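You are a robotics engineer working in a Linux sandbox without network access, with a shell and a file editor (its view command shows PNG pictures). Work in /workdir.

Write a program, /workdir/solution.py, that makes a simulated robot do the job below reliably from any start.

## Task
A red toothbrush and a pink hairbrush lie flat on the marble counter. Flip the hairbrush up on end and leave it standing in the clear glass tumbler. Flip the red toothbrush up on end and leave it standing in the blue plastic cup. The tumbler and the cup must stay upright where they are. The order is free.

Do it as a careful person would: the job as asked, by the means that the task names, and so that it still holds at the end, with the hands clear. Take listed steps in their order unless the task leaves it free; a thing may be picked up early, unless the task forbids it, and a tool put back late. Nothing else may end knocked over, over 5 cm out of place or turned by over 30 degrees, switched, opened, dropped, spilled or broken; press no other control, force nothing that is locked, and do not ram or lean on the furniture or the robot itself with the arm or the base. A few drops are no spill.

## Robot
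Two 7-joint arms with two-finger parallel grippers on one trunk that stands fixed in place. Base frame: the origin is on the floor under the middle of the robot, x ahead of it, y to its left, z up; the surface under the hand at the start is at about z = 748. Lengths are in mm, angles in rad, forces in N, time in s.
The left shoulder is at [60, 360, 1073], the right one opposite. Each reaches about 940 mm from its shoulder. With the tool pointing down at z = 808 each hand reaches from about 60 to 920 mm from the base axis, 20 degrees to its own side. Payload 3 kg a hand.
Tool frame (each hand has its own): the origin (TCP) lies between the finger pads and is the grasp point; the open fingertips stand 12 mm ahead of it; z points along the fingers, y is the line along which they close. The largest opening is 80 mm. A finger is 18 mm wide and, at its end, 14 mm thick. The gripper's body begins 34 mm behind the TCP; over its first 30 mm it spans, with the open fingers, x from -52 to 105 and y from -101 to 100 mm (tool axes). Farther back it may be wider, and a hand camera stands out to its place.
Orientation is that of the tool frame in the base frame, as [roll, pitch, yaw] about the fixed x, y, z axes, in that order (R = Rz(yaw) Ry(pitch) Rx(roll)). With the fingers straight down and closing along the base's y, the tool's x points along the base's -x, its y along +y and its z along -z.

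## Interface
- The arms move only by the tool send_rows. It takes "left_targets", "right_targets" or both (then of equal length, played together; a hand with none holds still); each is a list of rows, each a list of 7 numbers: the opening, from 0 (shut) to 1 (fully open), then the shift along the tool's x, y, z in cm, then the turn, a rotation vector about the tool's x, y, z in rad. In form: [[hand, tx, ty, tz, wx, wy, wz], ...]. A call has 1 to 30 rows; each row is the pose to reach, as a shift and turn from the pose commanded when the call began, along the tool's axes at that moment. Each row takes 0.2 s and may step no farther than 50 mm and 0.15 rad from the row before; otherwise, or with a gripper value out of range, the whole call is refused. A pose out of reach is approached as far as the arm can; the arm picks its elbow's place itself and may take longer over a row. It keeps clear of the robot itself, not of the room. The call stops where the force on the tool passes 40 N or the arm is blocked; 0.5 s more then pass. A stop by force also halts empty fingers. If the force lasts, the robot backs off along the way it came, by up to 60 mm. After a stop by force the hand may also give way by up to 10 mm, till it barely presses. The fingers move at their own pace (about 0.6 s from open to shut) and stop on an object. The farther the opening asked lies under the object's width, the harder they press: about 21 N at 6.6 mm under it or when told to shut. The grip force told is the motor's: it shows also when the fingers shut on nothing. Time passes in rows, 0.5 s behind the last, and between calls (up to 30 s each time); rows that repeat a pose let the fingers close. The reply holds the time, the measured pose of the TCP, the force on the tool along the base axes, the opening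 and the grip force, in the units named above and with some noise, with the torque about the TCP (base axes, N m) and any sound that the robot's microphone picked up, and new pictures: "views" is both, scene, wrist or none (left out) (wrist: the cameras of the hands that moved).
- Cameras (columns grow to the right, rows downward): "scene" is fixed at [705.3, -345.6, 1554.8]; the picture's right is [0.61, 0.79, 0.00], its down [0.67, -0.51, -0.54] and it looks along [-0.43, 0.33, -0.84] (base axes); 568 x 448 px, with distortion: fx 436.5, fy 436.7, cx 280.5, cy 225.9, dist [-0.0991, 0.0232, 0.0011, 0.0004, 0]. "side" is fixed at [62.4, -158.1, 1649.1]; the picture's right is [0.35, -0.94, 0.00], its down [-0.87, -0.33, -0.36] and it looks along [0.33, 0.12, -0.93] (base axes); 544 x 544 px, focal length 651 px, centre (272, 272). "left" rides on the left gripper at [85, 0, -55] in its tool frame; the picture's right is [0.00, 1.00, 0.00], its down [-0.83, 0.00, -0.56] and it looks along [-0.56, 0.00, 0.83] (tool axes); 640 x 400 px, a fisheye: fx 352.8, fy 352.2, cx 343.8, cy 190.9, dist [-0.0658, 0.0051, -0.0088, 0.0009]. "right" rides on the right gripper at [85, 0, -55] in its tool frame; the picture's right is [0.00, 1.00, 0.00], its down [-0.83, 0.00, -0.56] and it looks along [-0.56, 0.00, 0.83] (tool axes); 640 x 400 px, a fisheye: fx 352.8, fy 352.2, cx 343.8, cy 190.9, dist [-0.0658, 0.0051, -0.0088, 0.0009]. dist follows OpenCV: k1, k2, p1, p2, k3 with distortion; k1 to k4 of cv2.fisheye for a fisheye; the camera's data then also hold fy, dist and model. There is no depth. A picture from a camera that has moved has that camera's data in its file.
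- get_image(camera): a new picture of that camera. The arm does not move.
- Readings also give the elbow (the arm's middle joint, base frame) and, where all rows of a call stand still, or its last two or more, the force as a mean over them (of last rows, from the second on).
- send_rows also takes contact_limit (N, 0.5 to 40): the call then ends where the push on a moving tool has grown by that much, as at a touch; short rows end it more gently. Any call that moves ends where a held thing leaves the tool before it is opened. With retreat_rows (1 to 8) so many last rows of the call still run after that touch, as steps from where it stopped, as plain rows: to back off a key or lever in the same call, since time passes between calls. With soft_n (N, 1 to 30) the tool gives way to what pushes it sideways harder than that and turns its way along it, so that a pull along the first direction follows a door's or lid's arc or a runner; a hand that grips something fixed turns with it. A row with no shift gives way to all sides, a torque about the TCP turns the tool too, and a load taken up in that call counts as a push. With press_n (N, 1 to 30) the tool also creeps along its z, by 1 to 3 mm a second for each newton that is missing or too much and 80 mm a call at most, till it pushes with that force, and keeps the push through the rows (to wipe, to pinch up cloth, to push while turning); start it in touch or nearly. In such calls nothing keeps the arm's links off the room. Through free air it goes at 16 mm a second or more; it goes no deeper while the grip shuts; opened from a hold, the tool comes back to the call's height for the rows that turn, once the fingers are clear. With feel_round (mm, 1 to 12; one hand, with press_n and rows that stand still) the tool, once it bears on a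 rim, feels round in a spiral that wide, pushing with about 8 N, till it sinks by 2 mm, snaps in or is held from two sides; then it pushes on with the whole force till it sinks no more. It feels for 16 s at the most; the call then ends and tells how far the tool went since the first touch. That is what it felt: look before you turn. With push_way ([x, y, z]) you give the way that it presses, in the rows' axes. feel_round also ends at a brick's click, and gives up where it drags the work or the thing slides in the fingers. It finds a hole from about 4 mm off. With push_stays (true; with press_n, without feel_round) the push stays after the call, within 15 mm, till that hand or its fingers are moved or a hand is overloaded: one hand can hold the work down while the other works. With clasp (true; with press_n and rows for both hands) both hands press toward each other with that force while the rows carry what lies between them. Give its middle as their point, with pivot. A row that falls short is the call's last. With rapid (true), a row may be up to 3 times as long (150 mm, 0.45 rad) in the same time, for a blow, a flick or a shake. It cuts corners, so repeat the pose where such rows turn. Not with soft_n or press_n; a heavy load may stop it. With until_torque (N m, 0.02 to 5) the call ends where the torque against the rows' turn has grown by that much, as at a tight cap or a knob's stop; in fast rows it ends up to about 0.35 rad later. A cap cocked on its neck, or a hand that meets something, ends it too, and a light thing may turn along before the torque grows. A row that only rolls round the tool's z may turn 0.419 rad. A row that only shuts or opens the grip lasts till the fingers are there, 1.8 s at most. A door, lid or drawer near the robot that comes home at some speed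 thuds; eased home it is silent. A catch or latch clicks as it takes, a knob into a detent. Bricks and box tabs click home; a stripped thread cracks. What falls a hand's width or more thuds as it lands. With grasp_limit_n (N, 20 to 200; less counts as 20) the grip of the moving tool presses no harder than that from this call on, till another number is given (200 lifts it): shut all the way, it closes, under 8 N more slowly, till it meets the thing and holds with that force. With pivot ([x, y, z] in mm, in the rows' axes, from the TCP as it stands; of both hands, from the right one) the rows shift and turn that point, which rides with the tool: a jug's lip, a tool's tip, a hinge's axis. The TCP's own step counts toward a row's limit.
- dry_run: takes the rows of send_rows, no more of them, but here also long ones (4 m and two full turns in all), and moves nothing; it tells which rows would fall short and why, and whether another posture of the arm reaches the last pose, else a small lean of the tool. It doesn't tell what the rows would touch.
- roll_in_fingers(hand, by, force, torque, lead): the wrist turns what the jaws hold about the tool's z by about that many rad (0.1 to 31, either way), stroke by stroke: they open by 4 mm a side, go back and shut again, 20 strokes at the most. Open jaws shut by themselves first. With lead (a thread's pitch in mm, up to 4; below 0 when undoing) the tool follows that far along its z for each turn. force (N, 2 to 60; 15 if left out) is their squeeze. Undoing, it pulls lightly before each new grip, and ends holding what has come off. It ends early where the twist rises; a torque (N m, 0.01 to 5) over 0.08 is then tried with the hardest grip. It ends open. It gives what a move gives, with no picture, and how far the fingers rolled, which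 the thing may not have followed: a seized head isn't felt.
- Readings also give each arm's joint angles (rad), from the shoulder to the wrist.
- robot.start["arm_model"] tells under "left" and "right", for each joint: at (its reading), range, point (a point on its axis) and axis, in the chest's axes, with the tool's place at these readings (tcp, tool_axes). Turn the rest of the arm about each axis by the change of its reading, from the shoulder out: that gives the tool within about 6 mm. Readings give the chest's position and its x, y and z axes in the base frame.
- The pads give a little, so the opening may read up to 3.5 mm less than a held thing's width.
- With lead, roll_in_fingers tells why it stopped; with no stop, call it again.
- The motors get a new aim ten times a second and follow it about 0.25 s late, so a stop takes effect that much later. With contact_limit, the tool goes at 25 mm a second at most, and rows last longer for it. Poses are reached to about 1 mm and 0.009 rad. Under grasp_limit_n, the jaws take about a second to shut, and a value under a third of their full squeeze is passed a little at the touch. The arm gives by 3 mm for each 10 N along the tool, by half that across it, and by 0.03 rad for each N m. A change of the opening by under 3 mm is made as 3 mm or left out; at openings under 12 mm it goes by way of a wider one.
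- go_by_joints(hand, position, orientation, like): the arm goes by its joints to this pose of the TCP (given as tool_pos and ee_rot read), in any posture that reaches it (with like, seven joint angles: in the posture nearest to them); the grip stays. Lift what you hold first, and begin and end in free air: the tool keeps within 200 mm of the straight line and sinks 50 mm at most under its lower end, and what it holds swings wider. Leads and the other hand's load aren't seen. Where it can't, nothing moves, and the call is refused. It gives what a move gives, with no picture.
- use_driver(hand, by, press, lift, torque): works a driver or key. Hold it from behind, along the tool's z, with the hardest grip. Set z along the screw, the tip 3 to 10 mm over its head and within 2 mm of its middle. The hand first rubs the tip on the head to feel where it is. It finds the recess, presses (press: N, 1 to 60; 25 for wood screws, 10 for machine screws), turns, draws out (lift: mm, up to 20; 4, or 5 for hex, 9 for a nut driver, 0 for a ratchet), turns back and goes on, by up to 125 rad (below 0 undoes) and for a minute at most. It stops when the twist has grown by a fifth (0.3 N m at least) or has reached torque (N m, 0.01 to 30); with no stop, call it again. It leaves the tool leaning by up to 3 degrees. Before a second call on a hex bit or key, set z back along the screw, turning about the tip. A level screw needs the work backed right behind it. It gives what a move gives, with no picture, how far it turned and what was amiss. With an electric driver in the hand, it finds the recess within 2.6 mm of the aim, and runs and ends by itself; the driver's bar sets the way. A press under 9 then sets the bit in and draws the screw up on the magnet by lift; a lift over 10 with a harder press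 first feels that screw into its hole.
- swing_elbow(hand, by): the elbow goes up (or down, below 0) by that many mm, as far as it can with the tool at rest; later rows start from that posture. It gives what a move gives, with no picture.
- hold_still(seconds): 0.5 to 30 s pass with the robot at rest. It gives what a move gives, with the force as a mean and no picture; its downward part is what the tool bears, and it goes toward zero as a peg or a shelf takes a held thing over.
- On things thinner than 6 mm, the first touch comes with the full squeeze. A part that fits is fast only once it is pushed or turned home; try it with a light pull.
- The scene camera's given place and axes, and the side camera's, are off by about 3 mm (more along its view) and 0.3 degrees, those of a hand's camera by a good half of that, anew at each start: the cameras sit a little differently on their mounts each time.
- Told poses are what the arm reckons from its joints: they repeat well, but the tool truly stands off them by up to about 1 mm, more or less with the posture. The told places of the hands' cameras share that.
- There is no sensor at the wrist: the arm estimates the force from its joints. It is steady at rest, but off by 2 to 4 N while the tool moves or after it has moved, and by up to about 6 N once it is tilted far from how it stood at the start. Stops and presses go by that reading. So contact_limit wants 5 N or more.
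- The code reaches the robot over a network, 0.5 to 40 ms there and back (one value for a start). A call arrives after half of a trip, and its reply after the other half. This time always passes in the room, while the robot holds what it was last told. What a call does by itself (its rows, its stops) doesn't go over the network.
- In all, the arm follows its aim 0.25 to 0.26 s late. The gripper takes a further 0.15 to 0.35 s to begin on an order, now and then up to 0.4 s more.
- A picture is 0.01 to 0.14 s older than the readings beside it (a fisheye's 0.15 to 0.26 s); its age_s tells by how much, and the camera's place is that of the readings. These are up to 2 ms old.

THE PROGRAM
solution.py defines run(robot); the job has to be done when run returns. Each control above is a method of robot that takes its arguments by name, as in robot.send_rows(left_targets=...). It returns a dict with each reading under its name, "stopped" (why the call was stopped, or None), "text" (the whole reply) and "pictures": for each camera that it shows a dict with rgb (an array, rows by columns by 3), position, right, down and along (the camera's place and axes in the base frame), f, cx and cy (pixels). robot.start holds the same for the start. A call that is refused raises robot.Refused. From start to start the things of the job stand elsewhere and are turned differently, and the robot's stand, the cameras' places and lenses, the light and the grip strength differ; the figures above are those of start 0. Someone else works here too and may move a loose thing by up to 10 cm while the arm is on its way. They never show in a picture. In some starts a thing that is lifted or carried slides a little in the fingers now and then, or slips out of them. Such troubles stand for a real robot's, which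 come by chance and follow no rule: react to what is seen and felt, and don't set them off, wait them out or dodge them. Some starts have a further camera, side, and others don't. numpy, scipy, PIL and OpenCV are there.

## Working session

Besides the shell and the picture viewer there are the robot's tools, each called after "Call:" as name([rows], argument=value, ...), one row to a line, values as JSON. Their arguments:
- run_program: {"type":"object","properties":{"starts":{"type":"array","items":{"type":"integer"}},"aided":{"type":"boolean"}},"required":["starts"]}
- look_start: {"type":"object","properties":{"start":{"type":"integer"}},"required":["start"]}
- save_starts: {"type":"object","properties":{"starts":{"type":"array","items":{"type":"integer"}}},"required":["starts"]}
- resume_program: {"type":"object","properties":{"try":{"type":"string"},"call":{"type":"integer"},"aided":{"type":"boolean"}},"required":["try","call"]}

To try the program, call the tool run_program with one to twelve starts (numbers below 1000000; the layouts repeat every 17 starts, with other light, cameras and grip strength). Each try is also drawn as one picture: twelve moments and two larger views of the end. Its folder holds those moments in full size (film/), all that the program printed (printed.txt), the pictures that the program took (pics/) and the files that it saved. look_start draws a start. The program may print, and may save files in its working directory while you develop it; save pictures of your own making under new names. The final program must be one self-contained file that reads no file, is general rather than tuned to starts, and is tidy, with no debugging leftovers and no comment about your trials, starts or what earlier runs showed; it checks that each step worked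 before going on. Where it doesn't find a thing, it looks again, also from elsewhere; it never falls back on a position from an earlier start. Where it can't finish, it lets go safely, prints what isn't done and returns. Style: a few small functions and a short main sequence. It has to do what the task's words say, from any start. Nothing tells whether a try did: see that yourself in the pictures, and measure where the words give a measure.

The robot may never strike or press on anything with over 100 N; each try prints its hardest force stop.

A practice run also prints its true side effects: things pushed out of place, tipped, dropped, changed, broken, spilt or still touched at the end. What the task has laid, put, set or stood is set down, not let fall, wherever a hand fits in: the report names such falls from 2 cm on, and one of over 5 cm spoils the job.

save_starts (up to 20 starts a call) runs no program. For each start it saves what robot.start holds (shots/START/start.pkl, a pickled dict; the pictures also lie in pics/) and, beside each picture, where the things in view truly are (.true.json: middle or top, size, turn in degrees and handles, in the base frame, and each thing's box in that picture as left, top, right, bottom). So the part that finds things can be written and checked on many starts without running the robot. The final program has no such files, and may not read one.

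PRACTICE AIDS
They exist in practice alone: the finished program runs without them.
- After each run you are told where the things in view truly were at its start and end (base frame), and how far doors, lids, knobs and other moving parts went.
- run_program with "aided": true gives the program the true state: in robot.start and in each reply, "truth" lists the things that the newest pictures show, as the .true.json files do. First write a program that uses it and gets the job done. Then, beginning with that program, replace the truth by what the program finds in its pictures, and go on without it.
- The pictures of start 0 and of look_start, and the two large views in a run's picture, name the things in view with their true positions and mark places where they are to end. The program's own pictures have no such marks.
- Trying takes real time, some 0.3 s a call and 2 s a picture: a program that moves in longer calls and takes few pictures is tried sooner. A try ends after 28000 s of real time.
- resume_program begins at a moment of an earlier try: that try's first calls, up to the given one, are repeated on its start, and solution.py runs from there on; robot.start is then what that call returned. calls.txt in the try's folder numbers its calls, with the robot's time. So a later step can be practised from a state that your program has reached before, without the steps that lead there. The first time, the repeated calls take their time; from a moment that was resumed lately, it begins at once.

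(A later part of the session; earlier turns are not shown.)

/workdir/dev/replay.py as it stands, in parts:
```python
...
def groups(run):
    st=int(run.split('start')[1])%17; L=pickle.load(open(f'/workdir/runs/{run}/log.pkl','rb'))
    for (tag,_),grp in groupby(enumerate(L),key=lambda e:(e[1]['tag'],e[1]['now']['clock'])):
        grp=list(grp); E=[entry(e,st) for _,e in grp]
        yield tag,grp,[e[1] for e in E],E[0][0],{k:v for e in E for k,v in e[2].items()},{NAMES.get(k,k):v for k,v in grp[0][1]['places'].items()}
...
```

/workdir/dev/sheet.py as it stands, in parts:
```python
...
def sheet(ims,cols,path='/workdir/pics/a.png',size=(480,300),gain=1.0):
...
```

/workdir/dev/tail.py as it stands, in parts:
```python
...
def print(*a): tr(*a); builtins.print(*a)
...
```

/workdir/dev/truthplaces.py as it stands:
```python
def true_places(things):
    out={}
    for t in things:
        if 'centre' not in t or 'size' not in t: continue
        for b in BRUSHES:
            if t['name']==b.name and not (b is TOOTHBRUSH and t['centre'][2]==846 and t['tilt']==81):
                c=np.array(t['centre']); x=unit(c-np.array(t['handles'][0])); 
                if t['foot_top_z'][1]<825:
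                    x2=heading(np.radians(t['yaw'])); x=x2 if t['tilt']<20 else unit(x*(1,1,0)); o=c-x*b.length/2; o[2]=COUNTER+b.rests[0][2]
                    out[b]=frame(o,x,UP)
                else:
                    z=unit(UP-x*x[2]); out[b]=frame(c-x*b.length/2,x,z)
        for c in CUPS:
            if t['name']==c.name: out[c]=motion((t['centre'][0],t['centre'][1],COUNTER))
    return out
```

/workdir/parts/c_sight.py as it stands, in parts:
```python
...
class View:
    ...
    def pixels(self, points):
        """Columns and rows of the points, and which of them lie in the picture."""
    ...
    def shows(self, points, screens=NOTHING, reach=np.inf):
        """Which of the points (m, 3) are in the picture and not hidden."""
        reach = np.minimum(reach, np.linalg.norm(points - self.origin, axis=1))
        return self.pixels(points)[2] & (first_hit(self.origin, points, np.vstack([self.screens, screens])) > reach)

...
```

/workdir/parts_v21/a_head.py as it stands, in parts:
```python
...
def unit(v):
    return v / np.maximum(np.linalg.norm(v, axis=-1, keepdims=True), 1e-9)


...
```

Call:
run_program(starts=[106], aided=true)

```text
start 106: the program crashed; ended at 181 s after 64 calls; force stops 3, the hardest at 97 N; side effects: none; picture: runs/027_start106/film.png
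truly, at the start (base frame, mm): hairbrush middle [335.0, 391.0, 768.0], turned 84.0 degrees; tumbler top [296.0, -56.0, 760.0], turned 38.0 degrees; toothbrush middle [334.0, -291.0, 756.0], turned 165.0 degrees; beaker top [434.0, -102.0, 752.0], turned 39.0 degrees; plastic cup middle [434.0, -102.0, 798.0], turned 39.0 degrees; tumbler middle [296.0, -56.0, 794.0], turned 38.0 degrees; blue cloth middle [609.0, -384.0, 749.0], its own corners [[462.0, -529.0, 749.0], [743.0, -531.0, 749.0], [751.0, -248.0, 749.0], [469.0, -245.0, 749.0]], 100% lying open; top vanity drawer middle [498.0, -233.0, 653.0], slid to 0.0 (shut 0.0, open 575.0); bar of soap middle [785.0, -150.0, 772.0], turned -81.0 degrees; soap dish middle [785.0, -150.0, 760.0], turned -85.0 degrees; tap lever middle [848.0, 547.0, 844.0], turned to -0.0 degrees (shut 0.0, open 40.0); sponge middle [798.0, -287.0, 764.0]; tap temperature dial middle [867.0, 546.0, 836.0], turned to 0.0 degrees (shut 0.0, open 90.0); soap pump bottle pump middle [897.0, -11.0, 906.0], slid to -0.0 (shut 0.0, open 13.0); pop-up drain stopper middle [770.0, 387.0, 614.0], slid to -0.0 (shut 0.0, open 10.0)
truly, at the end (base frame, mm): hairbrush middle [335.0, 391.0, 768.0], turned 84.0 degrees; tumbler top [296.0, -56.0, 760.0], turned 38.0 degrees; toothbrush middle [334.0, -291.0, 756.0], turned 165.0 degrees; beaker top [434.0, -102.0, 752.0], turned 39.0 degrees; tap lever middle [848.0, 547.0, 844.0], turned to -0.0 degrees (shut 0.0, open 40.0); tap temperature dial middle [867.0, 546.0, 836.0], turned to 0.0 degrees (shut 0.0, open 90.0); green cloth middle [688.0, 722.0, 760.0], its own corners [[697.0, 810.0, 752.0], [746.0, 767.0, 754.0], [713.0, 817.0, 752.0], [668.0, 751.0, 757.0]], 21% lying open;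 pop-up drain stopper middle [770.0, 387.0, 614.0], slid to -0.0 (shut 0.0, open 10.0); white tray middle [780.0, 750.0, 756.0], turned -88.0 degrees; socket switch middle [620.0, -535.0, 1147.0], turned to -7.0 degrees (shut -7.0, open 7.0)
truly, parts that move: top vanity drawer slides from 0 (shut) to 575 (open) mm: 0 at the start, 0 to 0 on the way, 0 at the end; tap lever turns from 0 (shut) to 40 (open) degrees: -0 at the start, -0 to -0 on the way, -0 at the end; tap temperature dial turns from 0 (shut) to 90 (open) degrees: 0 at the start, 0 to 0 on the way, 0 at the end; soap pump bottle pump slides from 0 (shut) to 13 (open) mm: -0 at the start, -0 to -0 on the way, -0 at the end; pop-up drain stopper slides from 0 (shut) to 10 (open) mm: -0 at the start, -0 to -0 on the way, -0 at the end; socket switch turns from -7 (shut) to 7 (open) degrees: -7 at the start, -7 to -7 on the way, -7 at the end
0 0 tips [   0.4   -0.5 -134.8] [-0.1, 0.1, 0.2] [-0.03, -0.08, 0.15] True
-40 0 tips [ -39.2   -0.3 -126.1] [-0.2, -0.4, 0.0] [0.24, -0.04, -0.03] True
-80 0 tips [ -79.6   -0.4 -114.5] [0.1, 0.2, 3.4] [0.01, -0.02, 0.08] True
-110 0 tips [-109.8   -0.2  -96.2] [0.9, 1.3, 1.4] [-0.02, -0.03, 0.08] True
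-140 0 tips [-140.     0.   -46.7] [1.2, 0.0, -0.2] [0.04, 0.1, 0.1] True
40 -30 tips [  40.4  -30.  -136.7] [0.0, 1.5, -0.5] [-0.15, 0.0, 0.22] True
80 -60 tips [  79.6  -60.5 -136.6] [-0.6, 0.0, -0.1] [-0.01, -0.23, 0.2] True
0 -50 tips [   0.1  -49.4 -130. ] [0.6, 0.4, 0.1] [-0.04, -0.07, -0.02] True
0 -100 tips [   0.5 -100.2 -123. ] [-0.3, 1.0, 0.4] [-0.01, -0.09, 0.16] True
0 -135 tips [  -0.1 -134.9 -110.5] [0.6, 1.2, -0.3] [0.03, 0.07, -0.02] True
0 -170 tips [  -0.3 -170.4  -46.3] [-0.5, 0.8, 0.5] [-0.01, -0.13, 0.0] True
0 50 tips [   1.1   49.5 -129.5] [0.1, 1.5, -0.2] [-0.2, -0.03, 0.17] True
0 100 tips [ 2.9 92.6 43.7] [0.0, 0.3, -0.7] [-0.08, 0.1, -0.1] True
Traceback (most recent call last):
  File "solution.py", line 1224, in run
    rig.swing(hand,[q])
    ~~~~~~~~~^^^^^^^^^^
  File "solution.py", line 434, in swing
    raise Setback(f"the {hand} arm was stopped: {self.now['stopped']}")
<run_path>.Setback: the left arm was stopped: stopped (left hand): the force on the tool passed its limit at 97 N (the readings are from after the stop); the commanded pose is now the measured one
```

View /workdir/runs/027_start106/film.png

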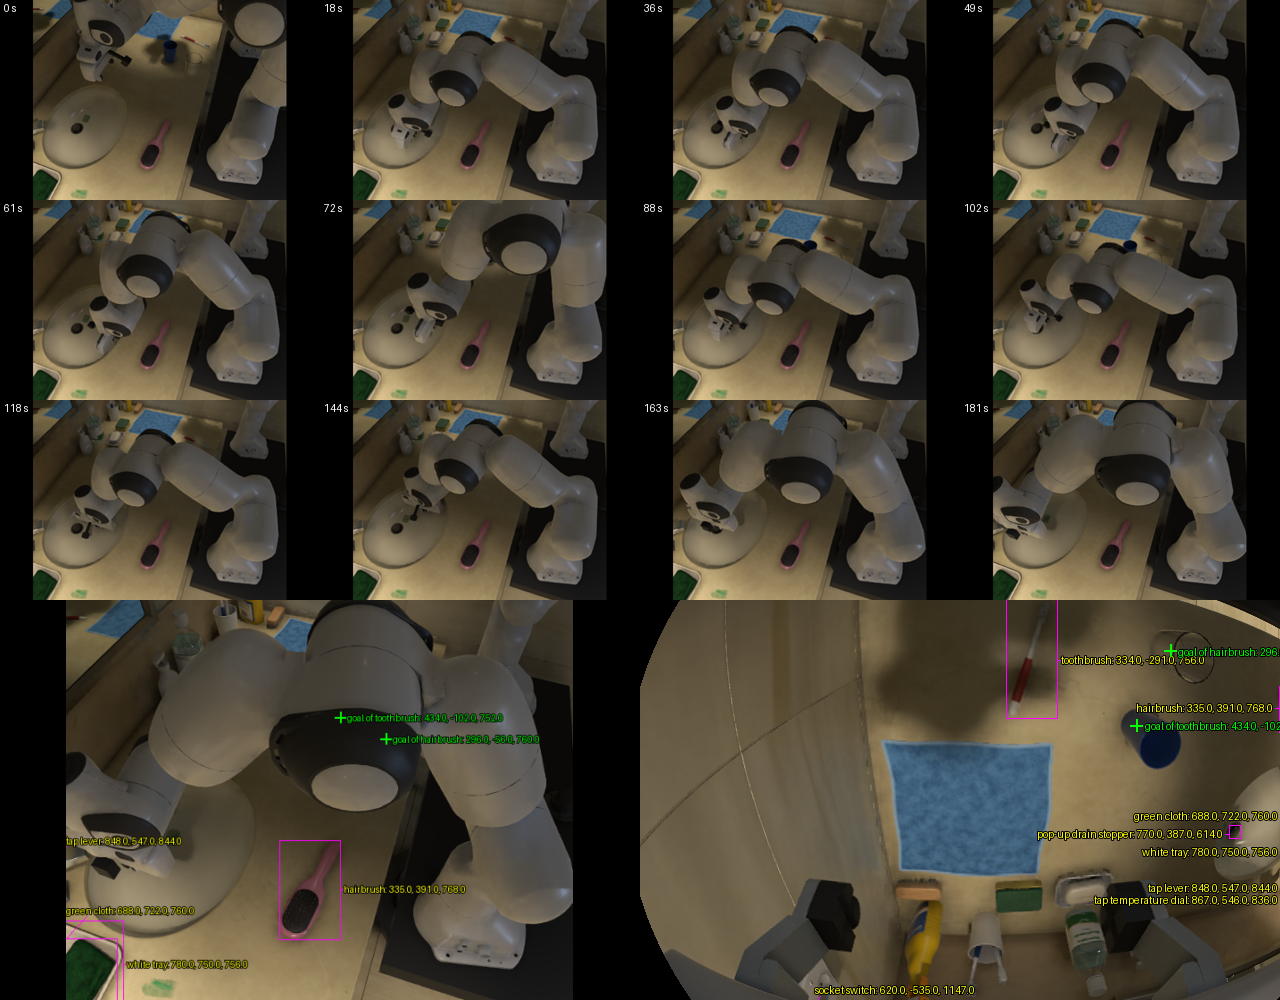

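```bash
cd /workdir && export OMP_NUM_THREADS=1 OPENBLAS_NUM_THREADS=1; cat > /tmp/a.py <<'E'
__name__='x'; exec(open('/workdir/dev/replay.py').read())
ims=[]
corner=np.array([468.,-526,748])
S=corner+np.array([(290,1016,85),(320,1036,85),(350,1056,85),(385,1076,85),(385,1076,30),(302,913,-134)])
cands=[]
for run in ('026_start106','026_start104','026_start111','026_start110','026_start108'):
  for n,(tag,grp,views,rig,pl,places) in enumerate(groups(run)):
    if n>14: break
    for v,g in zip(views,grp):
        if v.shows(S[:5]).all(): cands.append((np.linalg.norm(v.origin-S[1]),v,run[-3:]+g[1]['cam']))
cands.sort(key=lambda c:c[0]); used=[]
for d,v,name in cands:
    o=unit(v.origin-S[1])
    if any(o@u>0.97 for u in used): continue
    used.append(o); u,w,_=v.pixels(S); r=130/d*v.picture['f']; k=200/r
    M=np.array([[k,0,200-u[1]*k],[0,k,200-w[1]*k]],np.float32)
    im=cv2.warpAffine(np.clip(v.picture['rgb']*1.5,0,255).astype(np.uint8),M,(400,400),flags=cv2.INTER_CUBIC)
    for a,b in zip(u,w): cv2.circle(im,(int(a*k+M[0,2]),int(b*k+M[1,2])),int(35/130*200),(255,0,0),1)
    ims.append((im,name+str(v.origin.round())))
sheet(ims[:8],4,'/tmp/s.png',(380,380))
E
python /tmp/a.py
```

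```text
(no output)
```

View /tmp/s.png

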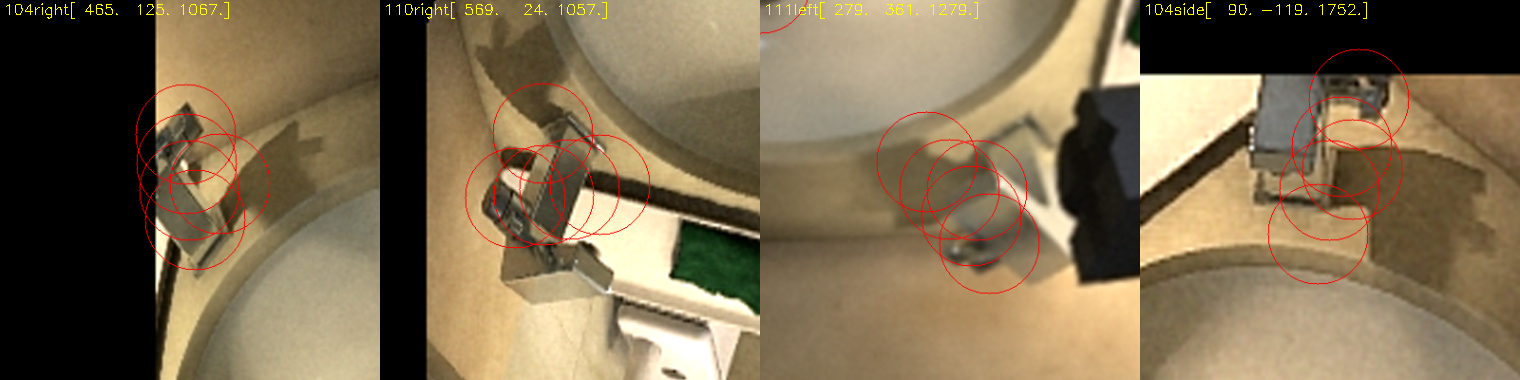

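```bash
cd /workdir && export OMP_NUM_THREADS=1 OPENBLAS_NUM_THREADS=1; python - <<'E'
s=open('/tmp/a.py').read()
s=s.replace("    ims.append((im,name","    V.append((v,M)); ims.append((im,name").replace("ims=[]","ims=[];V=[]")
s+='''
from scipy.optimize import least_squares
def px(v,M,p): u,w,_=v.pixels(p[None]); return np.array([u[0]*M[0,0]+M[0,2],w[0]*M[1,1]+M[1,2]],float)
for obs in ([(226,268),(213,138),(268,130),(153,174)],):
    r=least_squares(lambda p:np.concatenate([px(v,M,p)-o for (v,M),o in zip(V,obs)]),S[0],diff_step=1e-3); print(r.x-corner,r.fun.round())
T=np.array([(292,1040,90,55),(335,1075,85,60),(390,1100,75,75)],float); T[:,:3]+=corner
ims=[]
for v,M in V:
    im=cv2.warpAffine(np.clip(v.picture['rgb']*1.5,0,255).astype(np.uint8),M,(400,400),flags=cv2.INTER_CUBIC)
    for t in T: cv2.circle(im,tuple(px(v,M,t[:3]).astype(int).tolist()),int(t[3]/130*200),(255,0,0),1)
    ims.append(im)
sheet(ims,4,'/tmp/s.png',(380,380))
'''
exec(s)
E
```

```text
[ 372.54 1125.66  -10.88] [ -6. -10.   1.  -3.  16.  15.  -1.  22.]
```

View /tmp/s.png

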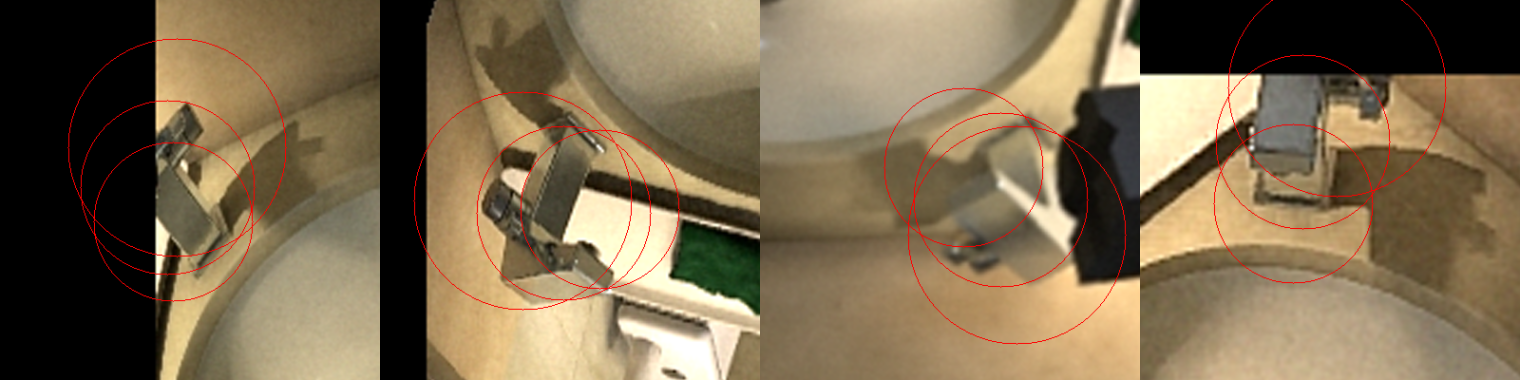

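```bash
cd /workdir && ls && cat build.sh && wc -l parts/*.py && cat parts/a_head.py parts/b_robot.py
```

```text
__pycache__
build.sh
dev
parts
parts_v21
pics
runs
shots
solution.py
start0
#!/bin/bash
cd /workdir; cat parts/*.py > solution.py
[ "$1" = dev ] && { echo; echo; cat dev/truthplaces.py dev/tail.py; } >> solution.py
python -m py_compile solution.py && wc -l solution.py
  253 parts/a_head.py
  183 parts/b_robot.py
  273 parts/c_sight.py
  238 parts/d_plan.py
  260 parts/e_job.py
 1207 total
"""Stand the toothbrush in the plastic cup and the hairbrush in the tumbler.

Lengths are in mm, angles in rad, poses are 4x4 matrices in the base frame. A brush's own frame
has its origin at the end of the handle, x toward the head and z toward the bristles.
"""
from dataclasses import dataclass, replace
from functools import cached_property
from itertools import islice, product

import cv2
import numpy as np
from scipy.spatial.distance import cdist
from scipy.spatial.transform import Rotation

COUNTER = 748.0
UP = np.array([0.0, 0.0, 1.0])
OTHER = {"left": "right", "right": "left"}
FULL_OPENING = 80.0
MIN_GAP = 5.0
ARM_GAP = 45.0


@dataclass(frozen=True, eq=False)
class Cup:
    name: str
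    rim: float          # outer radius at the top
    foot: float         # outer radius at the bottom
    height: float
    floor: float        # height of the inside of the bottom
    colour: str
    clear: bool         # only the rim shows
    beds = (np.eye(4),)

    @cached_property
    def skin(self):
        """Small spheres that make up what shows of the cup, by colour."""
        if self.clear:
            return {self.colour: ring(self.rim - 1.5, self.height - 1, 2.3)}
        wall = [ring(np.interp(z, (0, self.height), (self.foot, self.rim)) - 3.5, z, 3.8)
                for z in np.linspace(3.5, self.height - 3.5, 19)]
        return {self.colour: np.vstack(wall + [ring(radius, 0, 5) for radius in (4, 11, 18)])}


@dataclass(frozen=True, eq=False)
class Brush:
    name: str
    cup: Cup
    outline: tuple      # rows of x, half width, half thickness
    bristles: tuple     # spheres (x, y, z, radius) that cover them
    tuft: tuple         # spheres that make up what shows of them
    colours: tuple      # of the handle's grip, and of the bristles and whatever else is left
    coloured: tuple     # the stretch of x that has the first colour
    rests: tuple        # the ways it can lie, the usual one first: roll and pitch in degrees, height of the origin
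    holds: tuple        # where to hold it for standing it up: when it lies on a face, and when on an edge
    handles: tuple      # where else it can be held to shift it
    tilts: tuple        # leans of the hand toward the head, in degrees
    opening: float
    play: float         # how far it may turn from square between the pads
    tip_gap: float      # between the fingertips and the counter
    clearance: float    # height over the grasp at which the fingers are still above it
    heel: float         # how far off the cup's middle the handle's end is set
    spare: float        # height over the cup's floor at which it is let go, lest it be levered out of the fingers
    lean: float         # lean from upright at which it is let go, in degrees
    repose: float       # lean at which it rests on the rim, in degrees

    @property
    def length(self):
        return self.outline[-1][0]

    def half_size(self, x):
        stations, widths, heights = np.transpose(self.outline)
        return np.interp(x, stations, widths), np.interp(x, stations, heights)

    def stations(self, lying):
        return self.holds[int(abs(lying[2, 1]) > 0.7)]

    @cached_property
    def beds(self):
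        """Its resting poses, with the middle over the origin."""
        return [motion((-self.length / 2, 0, height), (0, -np.radians(pitch), 0)) @ rolled(np.radians(roll))
                for roll, pitch, height in self.rests]

    @cached_property
    def skin(self):
        """Small spheres that make up the brush, by colour."""
        first, second = [], list(self.tuft)
        for x in np.arange(3, self.length - 2, 2.5):
            width, height = self.half_size(x)
            radius = min(height, x, self.length - x)
            spare = max(width - radius, 0)
            part = first if self.coloured[0] <= x <= self.coloured[1] else second
            part += [(x, y, 0, radius) for y in np.linspace(-spare, spare, int(spare / 4) + 2)]
        return dict(zip(self.colours, (np.array(first), np.array(second, float))))

    @cached_property
    def balls(self):
        """A few spheres (x, y, z, radius) that cover the brush."""
        rows = list(self.bristles)
        for x in np.linspace(8, self.length - 8, 13):
            width, height = self.half_size(x)
            rows += [(x, y, 0, height + 2) for y in {-max(width - height - 2, 0), max(width - height - 2, 0)}]
        return np.array(rows, float)


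TUMBLER = Cup("tumbler", rim=39.5, foot=35.0, height=92.0, floor=12.0, colour="line", clear=True)
BEAKER = Cup("plastic cup", rim=36.5, foot=28.0, height=100.0, floor=4.0, colour="blue", clear=False)
TOOTHBRUSH = Brush(
    "toothbrush", BEAKER,
    outline=((0, 4, 4), (8, 6.5, 5.5), (55, 7.5, 6), (96, 5.5, 5), (150, 3.8, 3.5), (162, 6, 3), (190, 5, 3)),
    bristles=((168, 0, 7, 8), (182, 0, 7, 8)),
    tuft=tuple((x, 0, 7, 5.5) for x in range(164, 184, 3)),
    colours=("red", "white"), coloured=(25, 96),
    rests=((0, 0, 5),), holds=((139, 145, 129),), handles=(85, 55, 25, 174, 10), tilts=(8, 2, 16, 28),
    opening=34.0, play=0.015, tip_gap=0.3, clearance=25.0, heel=11.5, spare=7.0, lean=18.0, repose=29.0)
HAIRBRUSH = Brush(
    "hairbrush", TUMBLER,
    outline=((0, 4, 4), (4, 10, 7), (12, 13.5, 9), (50, 14.5, 9), (98, 12, 8), (122, 27, 8), (168, 34, 8),
             (210, 30, 8), (226, 19, 8), (234, 4, 6)),
    bristles=tuple((x, y, 18, 17) for x in (155, 182, 209) for y in (-11, 11)),
    tuft=tuple((177 + x, y, 8, 12) for y, reach in ((-15, 20), (-8, 31), (0, 33), (8, 31), (15, 20))
               for x in np.linspace(-reach, reach, 9)),
    colours=("pink", "black"), coloured=(0, 234),
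    rests=((0, 0, 9), (116, 7, 12), (-116, 7, 12), (180, 0, 30)),
    holds=((168, 150, 136), (124, 116)), handles=(85, 55, 25), tilts=(0, 8, -8),
    opening=80.0, play=0.04, tip_gap=3.0, clearance=45.0, heel=15.0, spare=5.0, lean=25.0, repose=35.0)
BRUSHES, CUPS = (TOOTHBRUSH, HAIRBRUSH), (BEAKER, TUMBLER)

# The cloth lies against the wall on the right. These are measured from its near right corner.
CLOTH = "cloth"
CLOTH_SIZE = 285.0
FRONT_EDGE = -262.0
BASIN_MIDDLE, BASIN_RADII = np.array([200.0, 922.0]), np.array([175.0, 208.0])


class Setback(Exception):
    """A step did not work; the job goes on with a new look."""


# ---------------------------------------------------------------- geometry

def unit(v):
    return v / np.maximum(np.linalg.norm(v, axis=-1, keepdims=True), 1e-9)


def heading(angle):
    return np.stack([np.cos(angle), np.sin(angle), np.zeros_like(angle)], -1)


def ring(radius, height, thickness):
    """Overlapping spheres on a level circle."""
    angles = np.linspace(0, 2 * np.pi, int(5 * radius / thickness) + 1, endpoint=False)
    return np.c_[radius * heading(angles) + height * UP, np.full(len(angles), thickness)]


def frame(origin, x, z):
    """Poses from an origin and two square unit axes; all three may be arrays of them."""
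    origin, x, z = np.broadcast_arrays(origin, x, z)
    pose = np.zeros(origin.shape[:-1] + (4, 4))
    pose[..., :3, :] = np.stack([x, np.cross(z, x), z, origin], -1)
    pose[..., 3, 3] = 1
    return pose


def motion(shift=(0, 0, 0), turn=(0, 0, 0)):
    """Poses from a shift and a rotation vector, or from arrays of them."""
    axes = Rotation.from_rotvec(turn).as_matrix()
    return frame(np.asarray(shift, float), axes[..., 0], axes[..., 2])


def raised(pose, height):
    return motion(height * UP) @ pose


def rolled(angle):
    return motion(turn=(angle, 0, 0))


def squared(lying):
    """A lying brush's pose once the jaws have rolled it square to them."""
    roll = np.arctan2(lying[2, 1], lying[2, 2])
    return lying @ rolled(np.round(roll / (np.pi / 2)) * np.pi / 2 - roll)


def level_frame(lying, station):
    """A level frame at a point on a lying brush's axis."""
    return frame(lying[:3, 3] + station * lying[:3, 0], unit(lying[:3, 0] * (1, 1, 0)), UP)


def carried(poses, points):
    """The points (m, 3) as each of the poses places them."""
    return points @ np.swapaxes(poses[..., :3, :3], -1, -2) + poses[..., None, :3, 3]


def placed(poses, balls):
    """The spheres (m, 4) as each of the poses places them."""
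    centres = carried(poses, balls[:, :3])
    return np.concatenate([centres, np.broadcast_to(balls[:, 3:], centres.shape[:-1] + (1,))], -1)


def step_between(a, b):
    """Shift and rotation vector that lead from pose a to pose b, in a's axes."""
    change = np.linalg.inv(a) @ b
    return change[..., :3, 3], Rotation.from_matrix(change[..., :3, :3]).as_rotvec()


def blend(a, b, share):
    shift, turn = step_between(a, b)
    return a @ motion(shift * share, turn * share)


def ball_gap(balls, others):
    """Least gap from each set of spheres (n, m, 4) to the other spheres (k, 4)."""
    flat = balls.reshape(-1, 4)
    gaps = (cdist(flat[:, :3], others[:, :3]) - others[:, 3]).min(1) - flat[:, 3]
    return gaps.reshape(balls.shape[:-1]).min(-1)


def standing_pose(brush, cup_pose, toward, lean, heel, height):
    """The brush in or over its cup, leaning toward a heading with its back first."""
    out = heading(np.asarray(toward, float))
    origin = cup_pose[:3, 3] - heel * out + (brush.cup.floor + height) * UP
    return frame(origin, np.sin(lean) * out + np.cos(lean) * UP, np.sin(lean) * UP - np.cos(lean) * out)


def ends(thing, poses):
    """Both ends of a brush, or twice the middle of a cup's foot."""
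    return carried(poses, np.array([[0, 0, 0], [getattr(thing, "length", 0), 0, 0]]))


def apart(thing, a, b):
    """How far the thing's ends lie apart in two poses."""
    return np.linalg.norm(ends(thing, a) - ends(thing, b), axis=-1).max(-1)


def inland(places, points):
    """How far points lie from the counter's front edge and the basin; below zero they are over a drop."""
    if CLOTH not in places:
        return np.zeros(points.shape[:-1])
    spots = points[..., :2] - places[CLOTH][:2, 3]
    basin = (np.linalg.norm((spots - BASIN_MIDDLE) / BASIN_RADII, axis=-1) - 1) * BASIN_RADII.min()
    return np.minimum(spots[..., 0] - FRONT_EDGE, basin)


def upright(pose):
    return pose[2, 0] > 0.55


def stands(places, brush):
    """Whether the brush stands on the bottom of its cup."""
    if brush not in places or brush.cup not in places:
        return False
    x, y, z = places[brush][:3, 3] - places[brush.cup][:3, 3]
    return upright(places[brush]) and np.hypot(x, y) < brush.cup.rim and z < brush.cup.floor + 25


# ---------------------------------------------------------------- the robot

CAMERA = frame(np.array([85.0, 0, -55]), np.array([0.0, 1, 0]), unit(np.array([-0.56, 0, 0.83])))
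MAST = np.array([(-120, 0, z, 45) for z in range(780, 1700, 70)], float)
NOTHING = np.zeros((0, 4))
BACKMOST = -1.05    # of the second joint: the elbow is not to go far behind the robot
PARKED = np.array([0.0, -0.75, 0.0, 2.35, 0.0, 1.65, 0.0])
ALOFT = np.array([0.0, -0.75, 0.0, 2.0, 0.0, 1.95, 0.0])
SEEDS = np.array([(swing, 0.1, 0.4 - swing, 2.2, roll, 1.4, turn)
                  for swing, roll, turn in product((-0.5, 0.3, 1.0), (-1.4, 0.0, 1.4), (-2.2, 0.6))])


def hand_balls(opening):
    """Spheres that cover the gripper, in the tool frame."""
    rows = [(x, y, -43, 9) for x in (-10, 10) for y in np.linspace(-93, 93, 13)]
    rows += [(0, y, z, 21) for y in np.linspace(-81, 81, 7) for z in (-62, -86)]
    rows += [(-41, y, z, 15) for y in (-6, 6) for z in (-53, -68)]
    rows += [(89, 0, -65, 22), (62, 0, -79, 10), (40, 0, -87, 10), (0, 0, -105, 38), (0, 0, -140, 52)]
    for side in (-1, 1):
        rows += [(0, side * y, -112, 18) for y in (55, 85)]
        rows += [(0, side * (opening / 2 + y), z, r) for y, z, r in ((7, 3, 10), (14, -11, 10), (19, -26, 12))]
    return np.array(rows, float)


class Arm:
    """Kinematics and shape of one arm, and the grasps it has tried; postures come in arrays (n, 7)."""

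    def __init__(self, model, chest):
        self.tried = []
        self.at = np.array(model["at"])
        self.low, self.high = np.transpose(model["range"])
        self.low[1] = BACKMOST
        self.points = np.array(model["point"]) + chest
        self.axes = unit(np.array(model["axis"]))
        x, _, z = unit(np.array(model["tool_axes"]))
        self.tool = frame(np.array(model["tcp"]) + chest, unit(x - z * (x @ z)), z)
        _, shoulder, upper, elbow, wrist, _, flange = self.points
        housing = flange + z * ((wrist - flange) @ z)
        back = self.axes[4] * np.sign(self.axes[4] @ (elbow - wrist))
        inward = -np.sign(shoulder[1]) * self.axes[5]
        self.column = np.array([(*shoulder[:2], z, r) for z, r in ((790, 88), (880, 75), (970, 75), (1073, 100))])
        self.shape = [(link, np.array([(*centre, radius) for centre, radius in balls])) for link, balls in (
            (2, [(shoulder + (upper - shoulder) * share, 75) for share in (0.35, 0.65)]),
            (3, [(upper, 70), (elbow + 50 * self.axes[3], 68), (elbow - 50 * self.axes[3], 68)]),
            (5, [(wrist + back * far, 70) for far in (384, 300, 220)]
             + [(wrist + back * far + inward * aside, radius)
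                for far, aside, radius in ((150, 60, 52), (80, 80, 50), (0, 75, 66))]),
            (6, [(wrist, 66), (housing, 62), (housing - 35 * z, 56), (housing + 35 * z, 56)]))]

    def links(self, postures):
        """How far each link, the base first, is moved from where the model has it."""
        moves = [np.tile(np.eye(4), (len(postures), 1, 1))]
        for angle, axis, point in zip((postures - self.at).T, self.axes, self.points):
            turn = motion(turn=np.outer(angle, axis))
            turn[:, :3, 3] = point - turn[:, :3, :3] @ point
            moves.append(moves[-1] @ turn)
        return np.stack(moves, 1)

    def tool_poses(self, postures):
        return self.links(postures)[:, 7] @ self.tool

    def balls(self, postures, hand):
        """Spheres that cover the moving links, and last the hand's, in each posture."""
        links = self.links(postures)
        parts = [placed(links[:, link], balls) for link, balls in self.shape]
        return np.concatenate(parts + [placed(links[:, 7] @ self.tool, hand)], 1)

    def solve(self, poses, postures, rounds):
        """The postures for these tool poses that least joint motion leads to, and which got there."""
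        for _ in range(rounds):
            links = self.links(postures)
            tools, turns = links[:, 7] @ self.tool, links[:, :7, :3, :3]
            axes = np.einsum("njab,jb->nja", turns, self.axes)
            points = np.einsum("njab,jb->nja", turns, self.points) + links[:, :7, :3, 3]
            jacobian = np.concatenate([np.cross(axes, tools[:, None, :3, 3] - points) / 300, axes], 2)
            twist = Rotation.from_matrix(poses[..., :3, :3] @ np.swapaxes(tools[:, :3, :3], 1, 2)).as_rotvec()
            error = np.c_[(poses[..., :3, 3] - tools[:, :3, 3]) / 300, twist]
            square = np.swapaxes(jacobian, 1, 2) @ jacobian + 1e-3 * np.eye(6)
            step = (jacobian @ np.linalg.solve(square, error[..., None]))[..., 0]
            step /= np.maximum(1, np.abs(step).max(1, keepdims=True) / 0.5)
            postures = np.clip(postures + step, self.low + 0.04, self.high - 0.04)
        return postures, np.linalg.norm(error, axis=1) < 0.005


class Room:
    """What a moving arm has to keep clear of.

    A wall bounds the counter on the right, and bottles stand along its back. It counts as free only as
    far as the things and the cloth lie on it.
    """

    def __init__(self, places, without=(), extra=NOTHING):
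        spots = np.vstack([(735, -525, 0)] + [
            pose[:3, 3] + (CLOTH_SIZE - 15, 0, 0) if thing == CLOTH else ends(thing, pose) + (50, -15, 0)
            for thing, pose in places.items()])
        self.far_limit, self.right_limit = spots[:, 0].max(), spots[:, 1].min()
        here = {thing: pose for thing, pose in places.items() if thing not in without}
        self.cups = [(cup, here[cup][:2, 3]) for cup in CUPS if cup in here]
        self.balls = np.vstack([MAST, extra] + [placed(here[b], b.balls) for b in BRUSHES if b in here])

    def gap(self, balls):
        """Least gap between each set of spheres (n, m, 4) and the room."""
        x, y, z, radius = np.moveaxis(balls, -1, 0)
        gaps = [z - COUNTER + 12, y - self.right_limit, self.far_limit - x]
        for cup, middle in self.cups:
            out, over = np.hypot(x - middle[0], y - middle[1]) - cup.rim, z - COUNTER - cup.height
            gaps.append(np.hypot(np.maximum(out, 0), np.maximum(over, 0)) + np.minimum(np.maximum(out, over), 0))
        return np.minimum((np.min(gaps, 0) - radius).min(-1), ball_gap(balls, self.balls))

    def arm_gap(self, arm, postures, hand):
        """Least gap of the arm, in each posture, to the room and to its own column."""
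        balls = arm.balls(postures, hand)
        return np.minimum(self.gap(balls), ball_gap(balls[:, 8:], arm.column) - 10)


class Rig:
    """The robot with its latest readings."""

    def __init__(self, robot):
        self.robot, self.now = robot, robot.start
        chest = np.array(robot.start["chest position"])
        self.arms = {hand: Arm(robot.start["arm_model"][hand], chest) for hand in OTHER}
        self.opening = {hand: FULL_OPENING for hand in OTHER}

    def pose(self, hand):
        axes = Rotation.from_euler("xyz", self.now[hand + "_ee_rot"]).as_matrix()
        return frame(np.array(self.now[hand + "_tool_pos"]), axes[:, 0], axes[:, 2])

    def posture(self, hand):
        return np.array(self.now[hand + "_joint angles"])

    def width(self, hand):
        return self.now[hand + "_width"]

    def holds(self, hand):
        return self.opening[hand] == 0 and self.width(hand) > 2.5

    def body(self, hand, postures=None, pad=0.0):
        """Spheres (k, 4) that cover an arm as it stands, or in all of the given postures."""
        arm = self.arms[hand]
        postures = self.posture(hand) if postures is None else postures
        moving = arm.balls(np.atleast_2d(postures), hand_balls(self.width(hand))).reshape(-1, 4)
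        return np.vstack([arm.column + (0, 0, 0, pad / 2), moving + (0, 0, 0, pad)])

    def send(self, hand, rows, **options):
        share = self.opening[hand] / FULL_OPENING
        self.now = self.robot.send_rows(**{hand + "_targets": [[share, *map(float, row)] for row in rows]}, **options)
        return not self.now["stopped"]

    def grip(self, hand, opening):
        self.opening[hand] = opening
        self.send(hand, np.zeros((5, 6)))

    def slide(self, hand, pose, step=15.0, **options):
        """Move the tool straight to a pose; tell whether it got there unhindered."""
        shift, turn = step_between(self.pose(hand), pose)
        count = int(np.clip(np.ceil(max(np.linalg.norm(shift) / step, np.linalg.norm(turn) / 0.08)), 1, 29))
        shares = np.r_[np.arange(1, count + 1) / count, 1]
        free = self.send(hand, np.outer(shares, np.r_[shift / 10, turn]), **options)
        shift, turn = step_between(self.pose(hand), pose)
        return free and np.linalg.norm(shift) < 5 and np.linalg.norm(turn) < 0.05

    def swing(self, hand, route, stride=1.3):
        """Move the arm by its joints through the postures of a route, in shorter moves where refused."""
        for goal in route:
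            start = self.posture(hand)
            count = int(np.ceil((np.abs(goal - start).max() - 0.03) / stride))
            postures = np.linspace(start, goal, count + 1)
            for posture, pose in list(zip(postures, self.arms[hand].tool_poses(postures)))[1:]:
                try:
                    self.now = self.robot.go_by_joints(
                        hand=hand, position=pose[:3, 3].tolist(), like=posture.tolist(),
                        orientation=Rotation.from_matrix(pose[:3, :3]).as_euler("xyz").tolist())
                except self.robot.Refused as refusal:
                    if stride < 0.2:
                        raise Setback(f"the {hand} arm was refused its way: {refusal}")
                    self.swing(hand, [posture], stride / 3)
                if self.now["stopped"]:
                    raise Setback(f"the {hand} arm was stopped: {self.now['stopped']}")
                if self.opening[hand] == 0 and not self.holds(hand):
                    raise Setback("the brush slipped out of the fingers")
```

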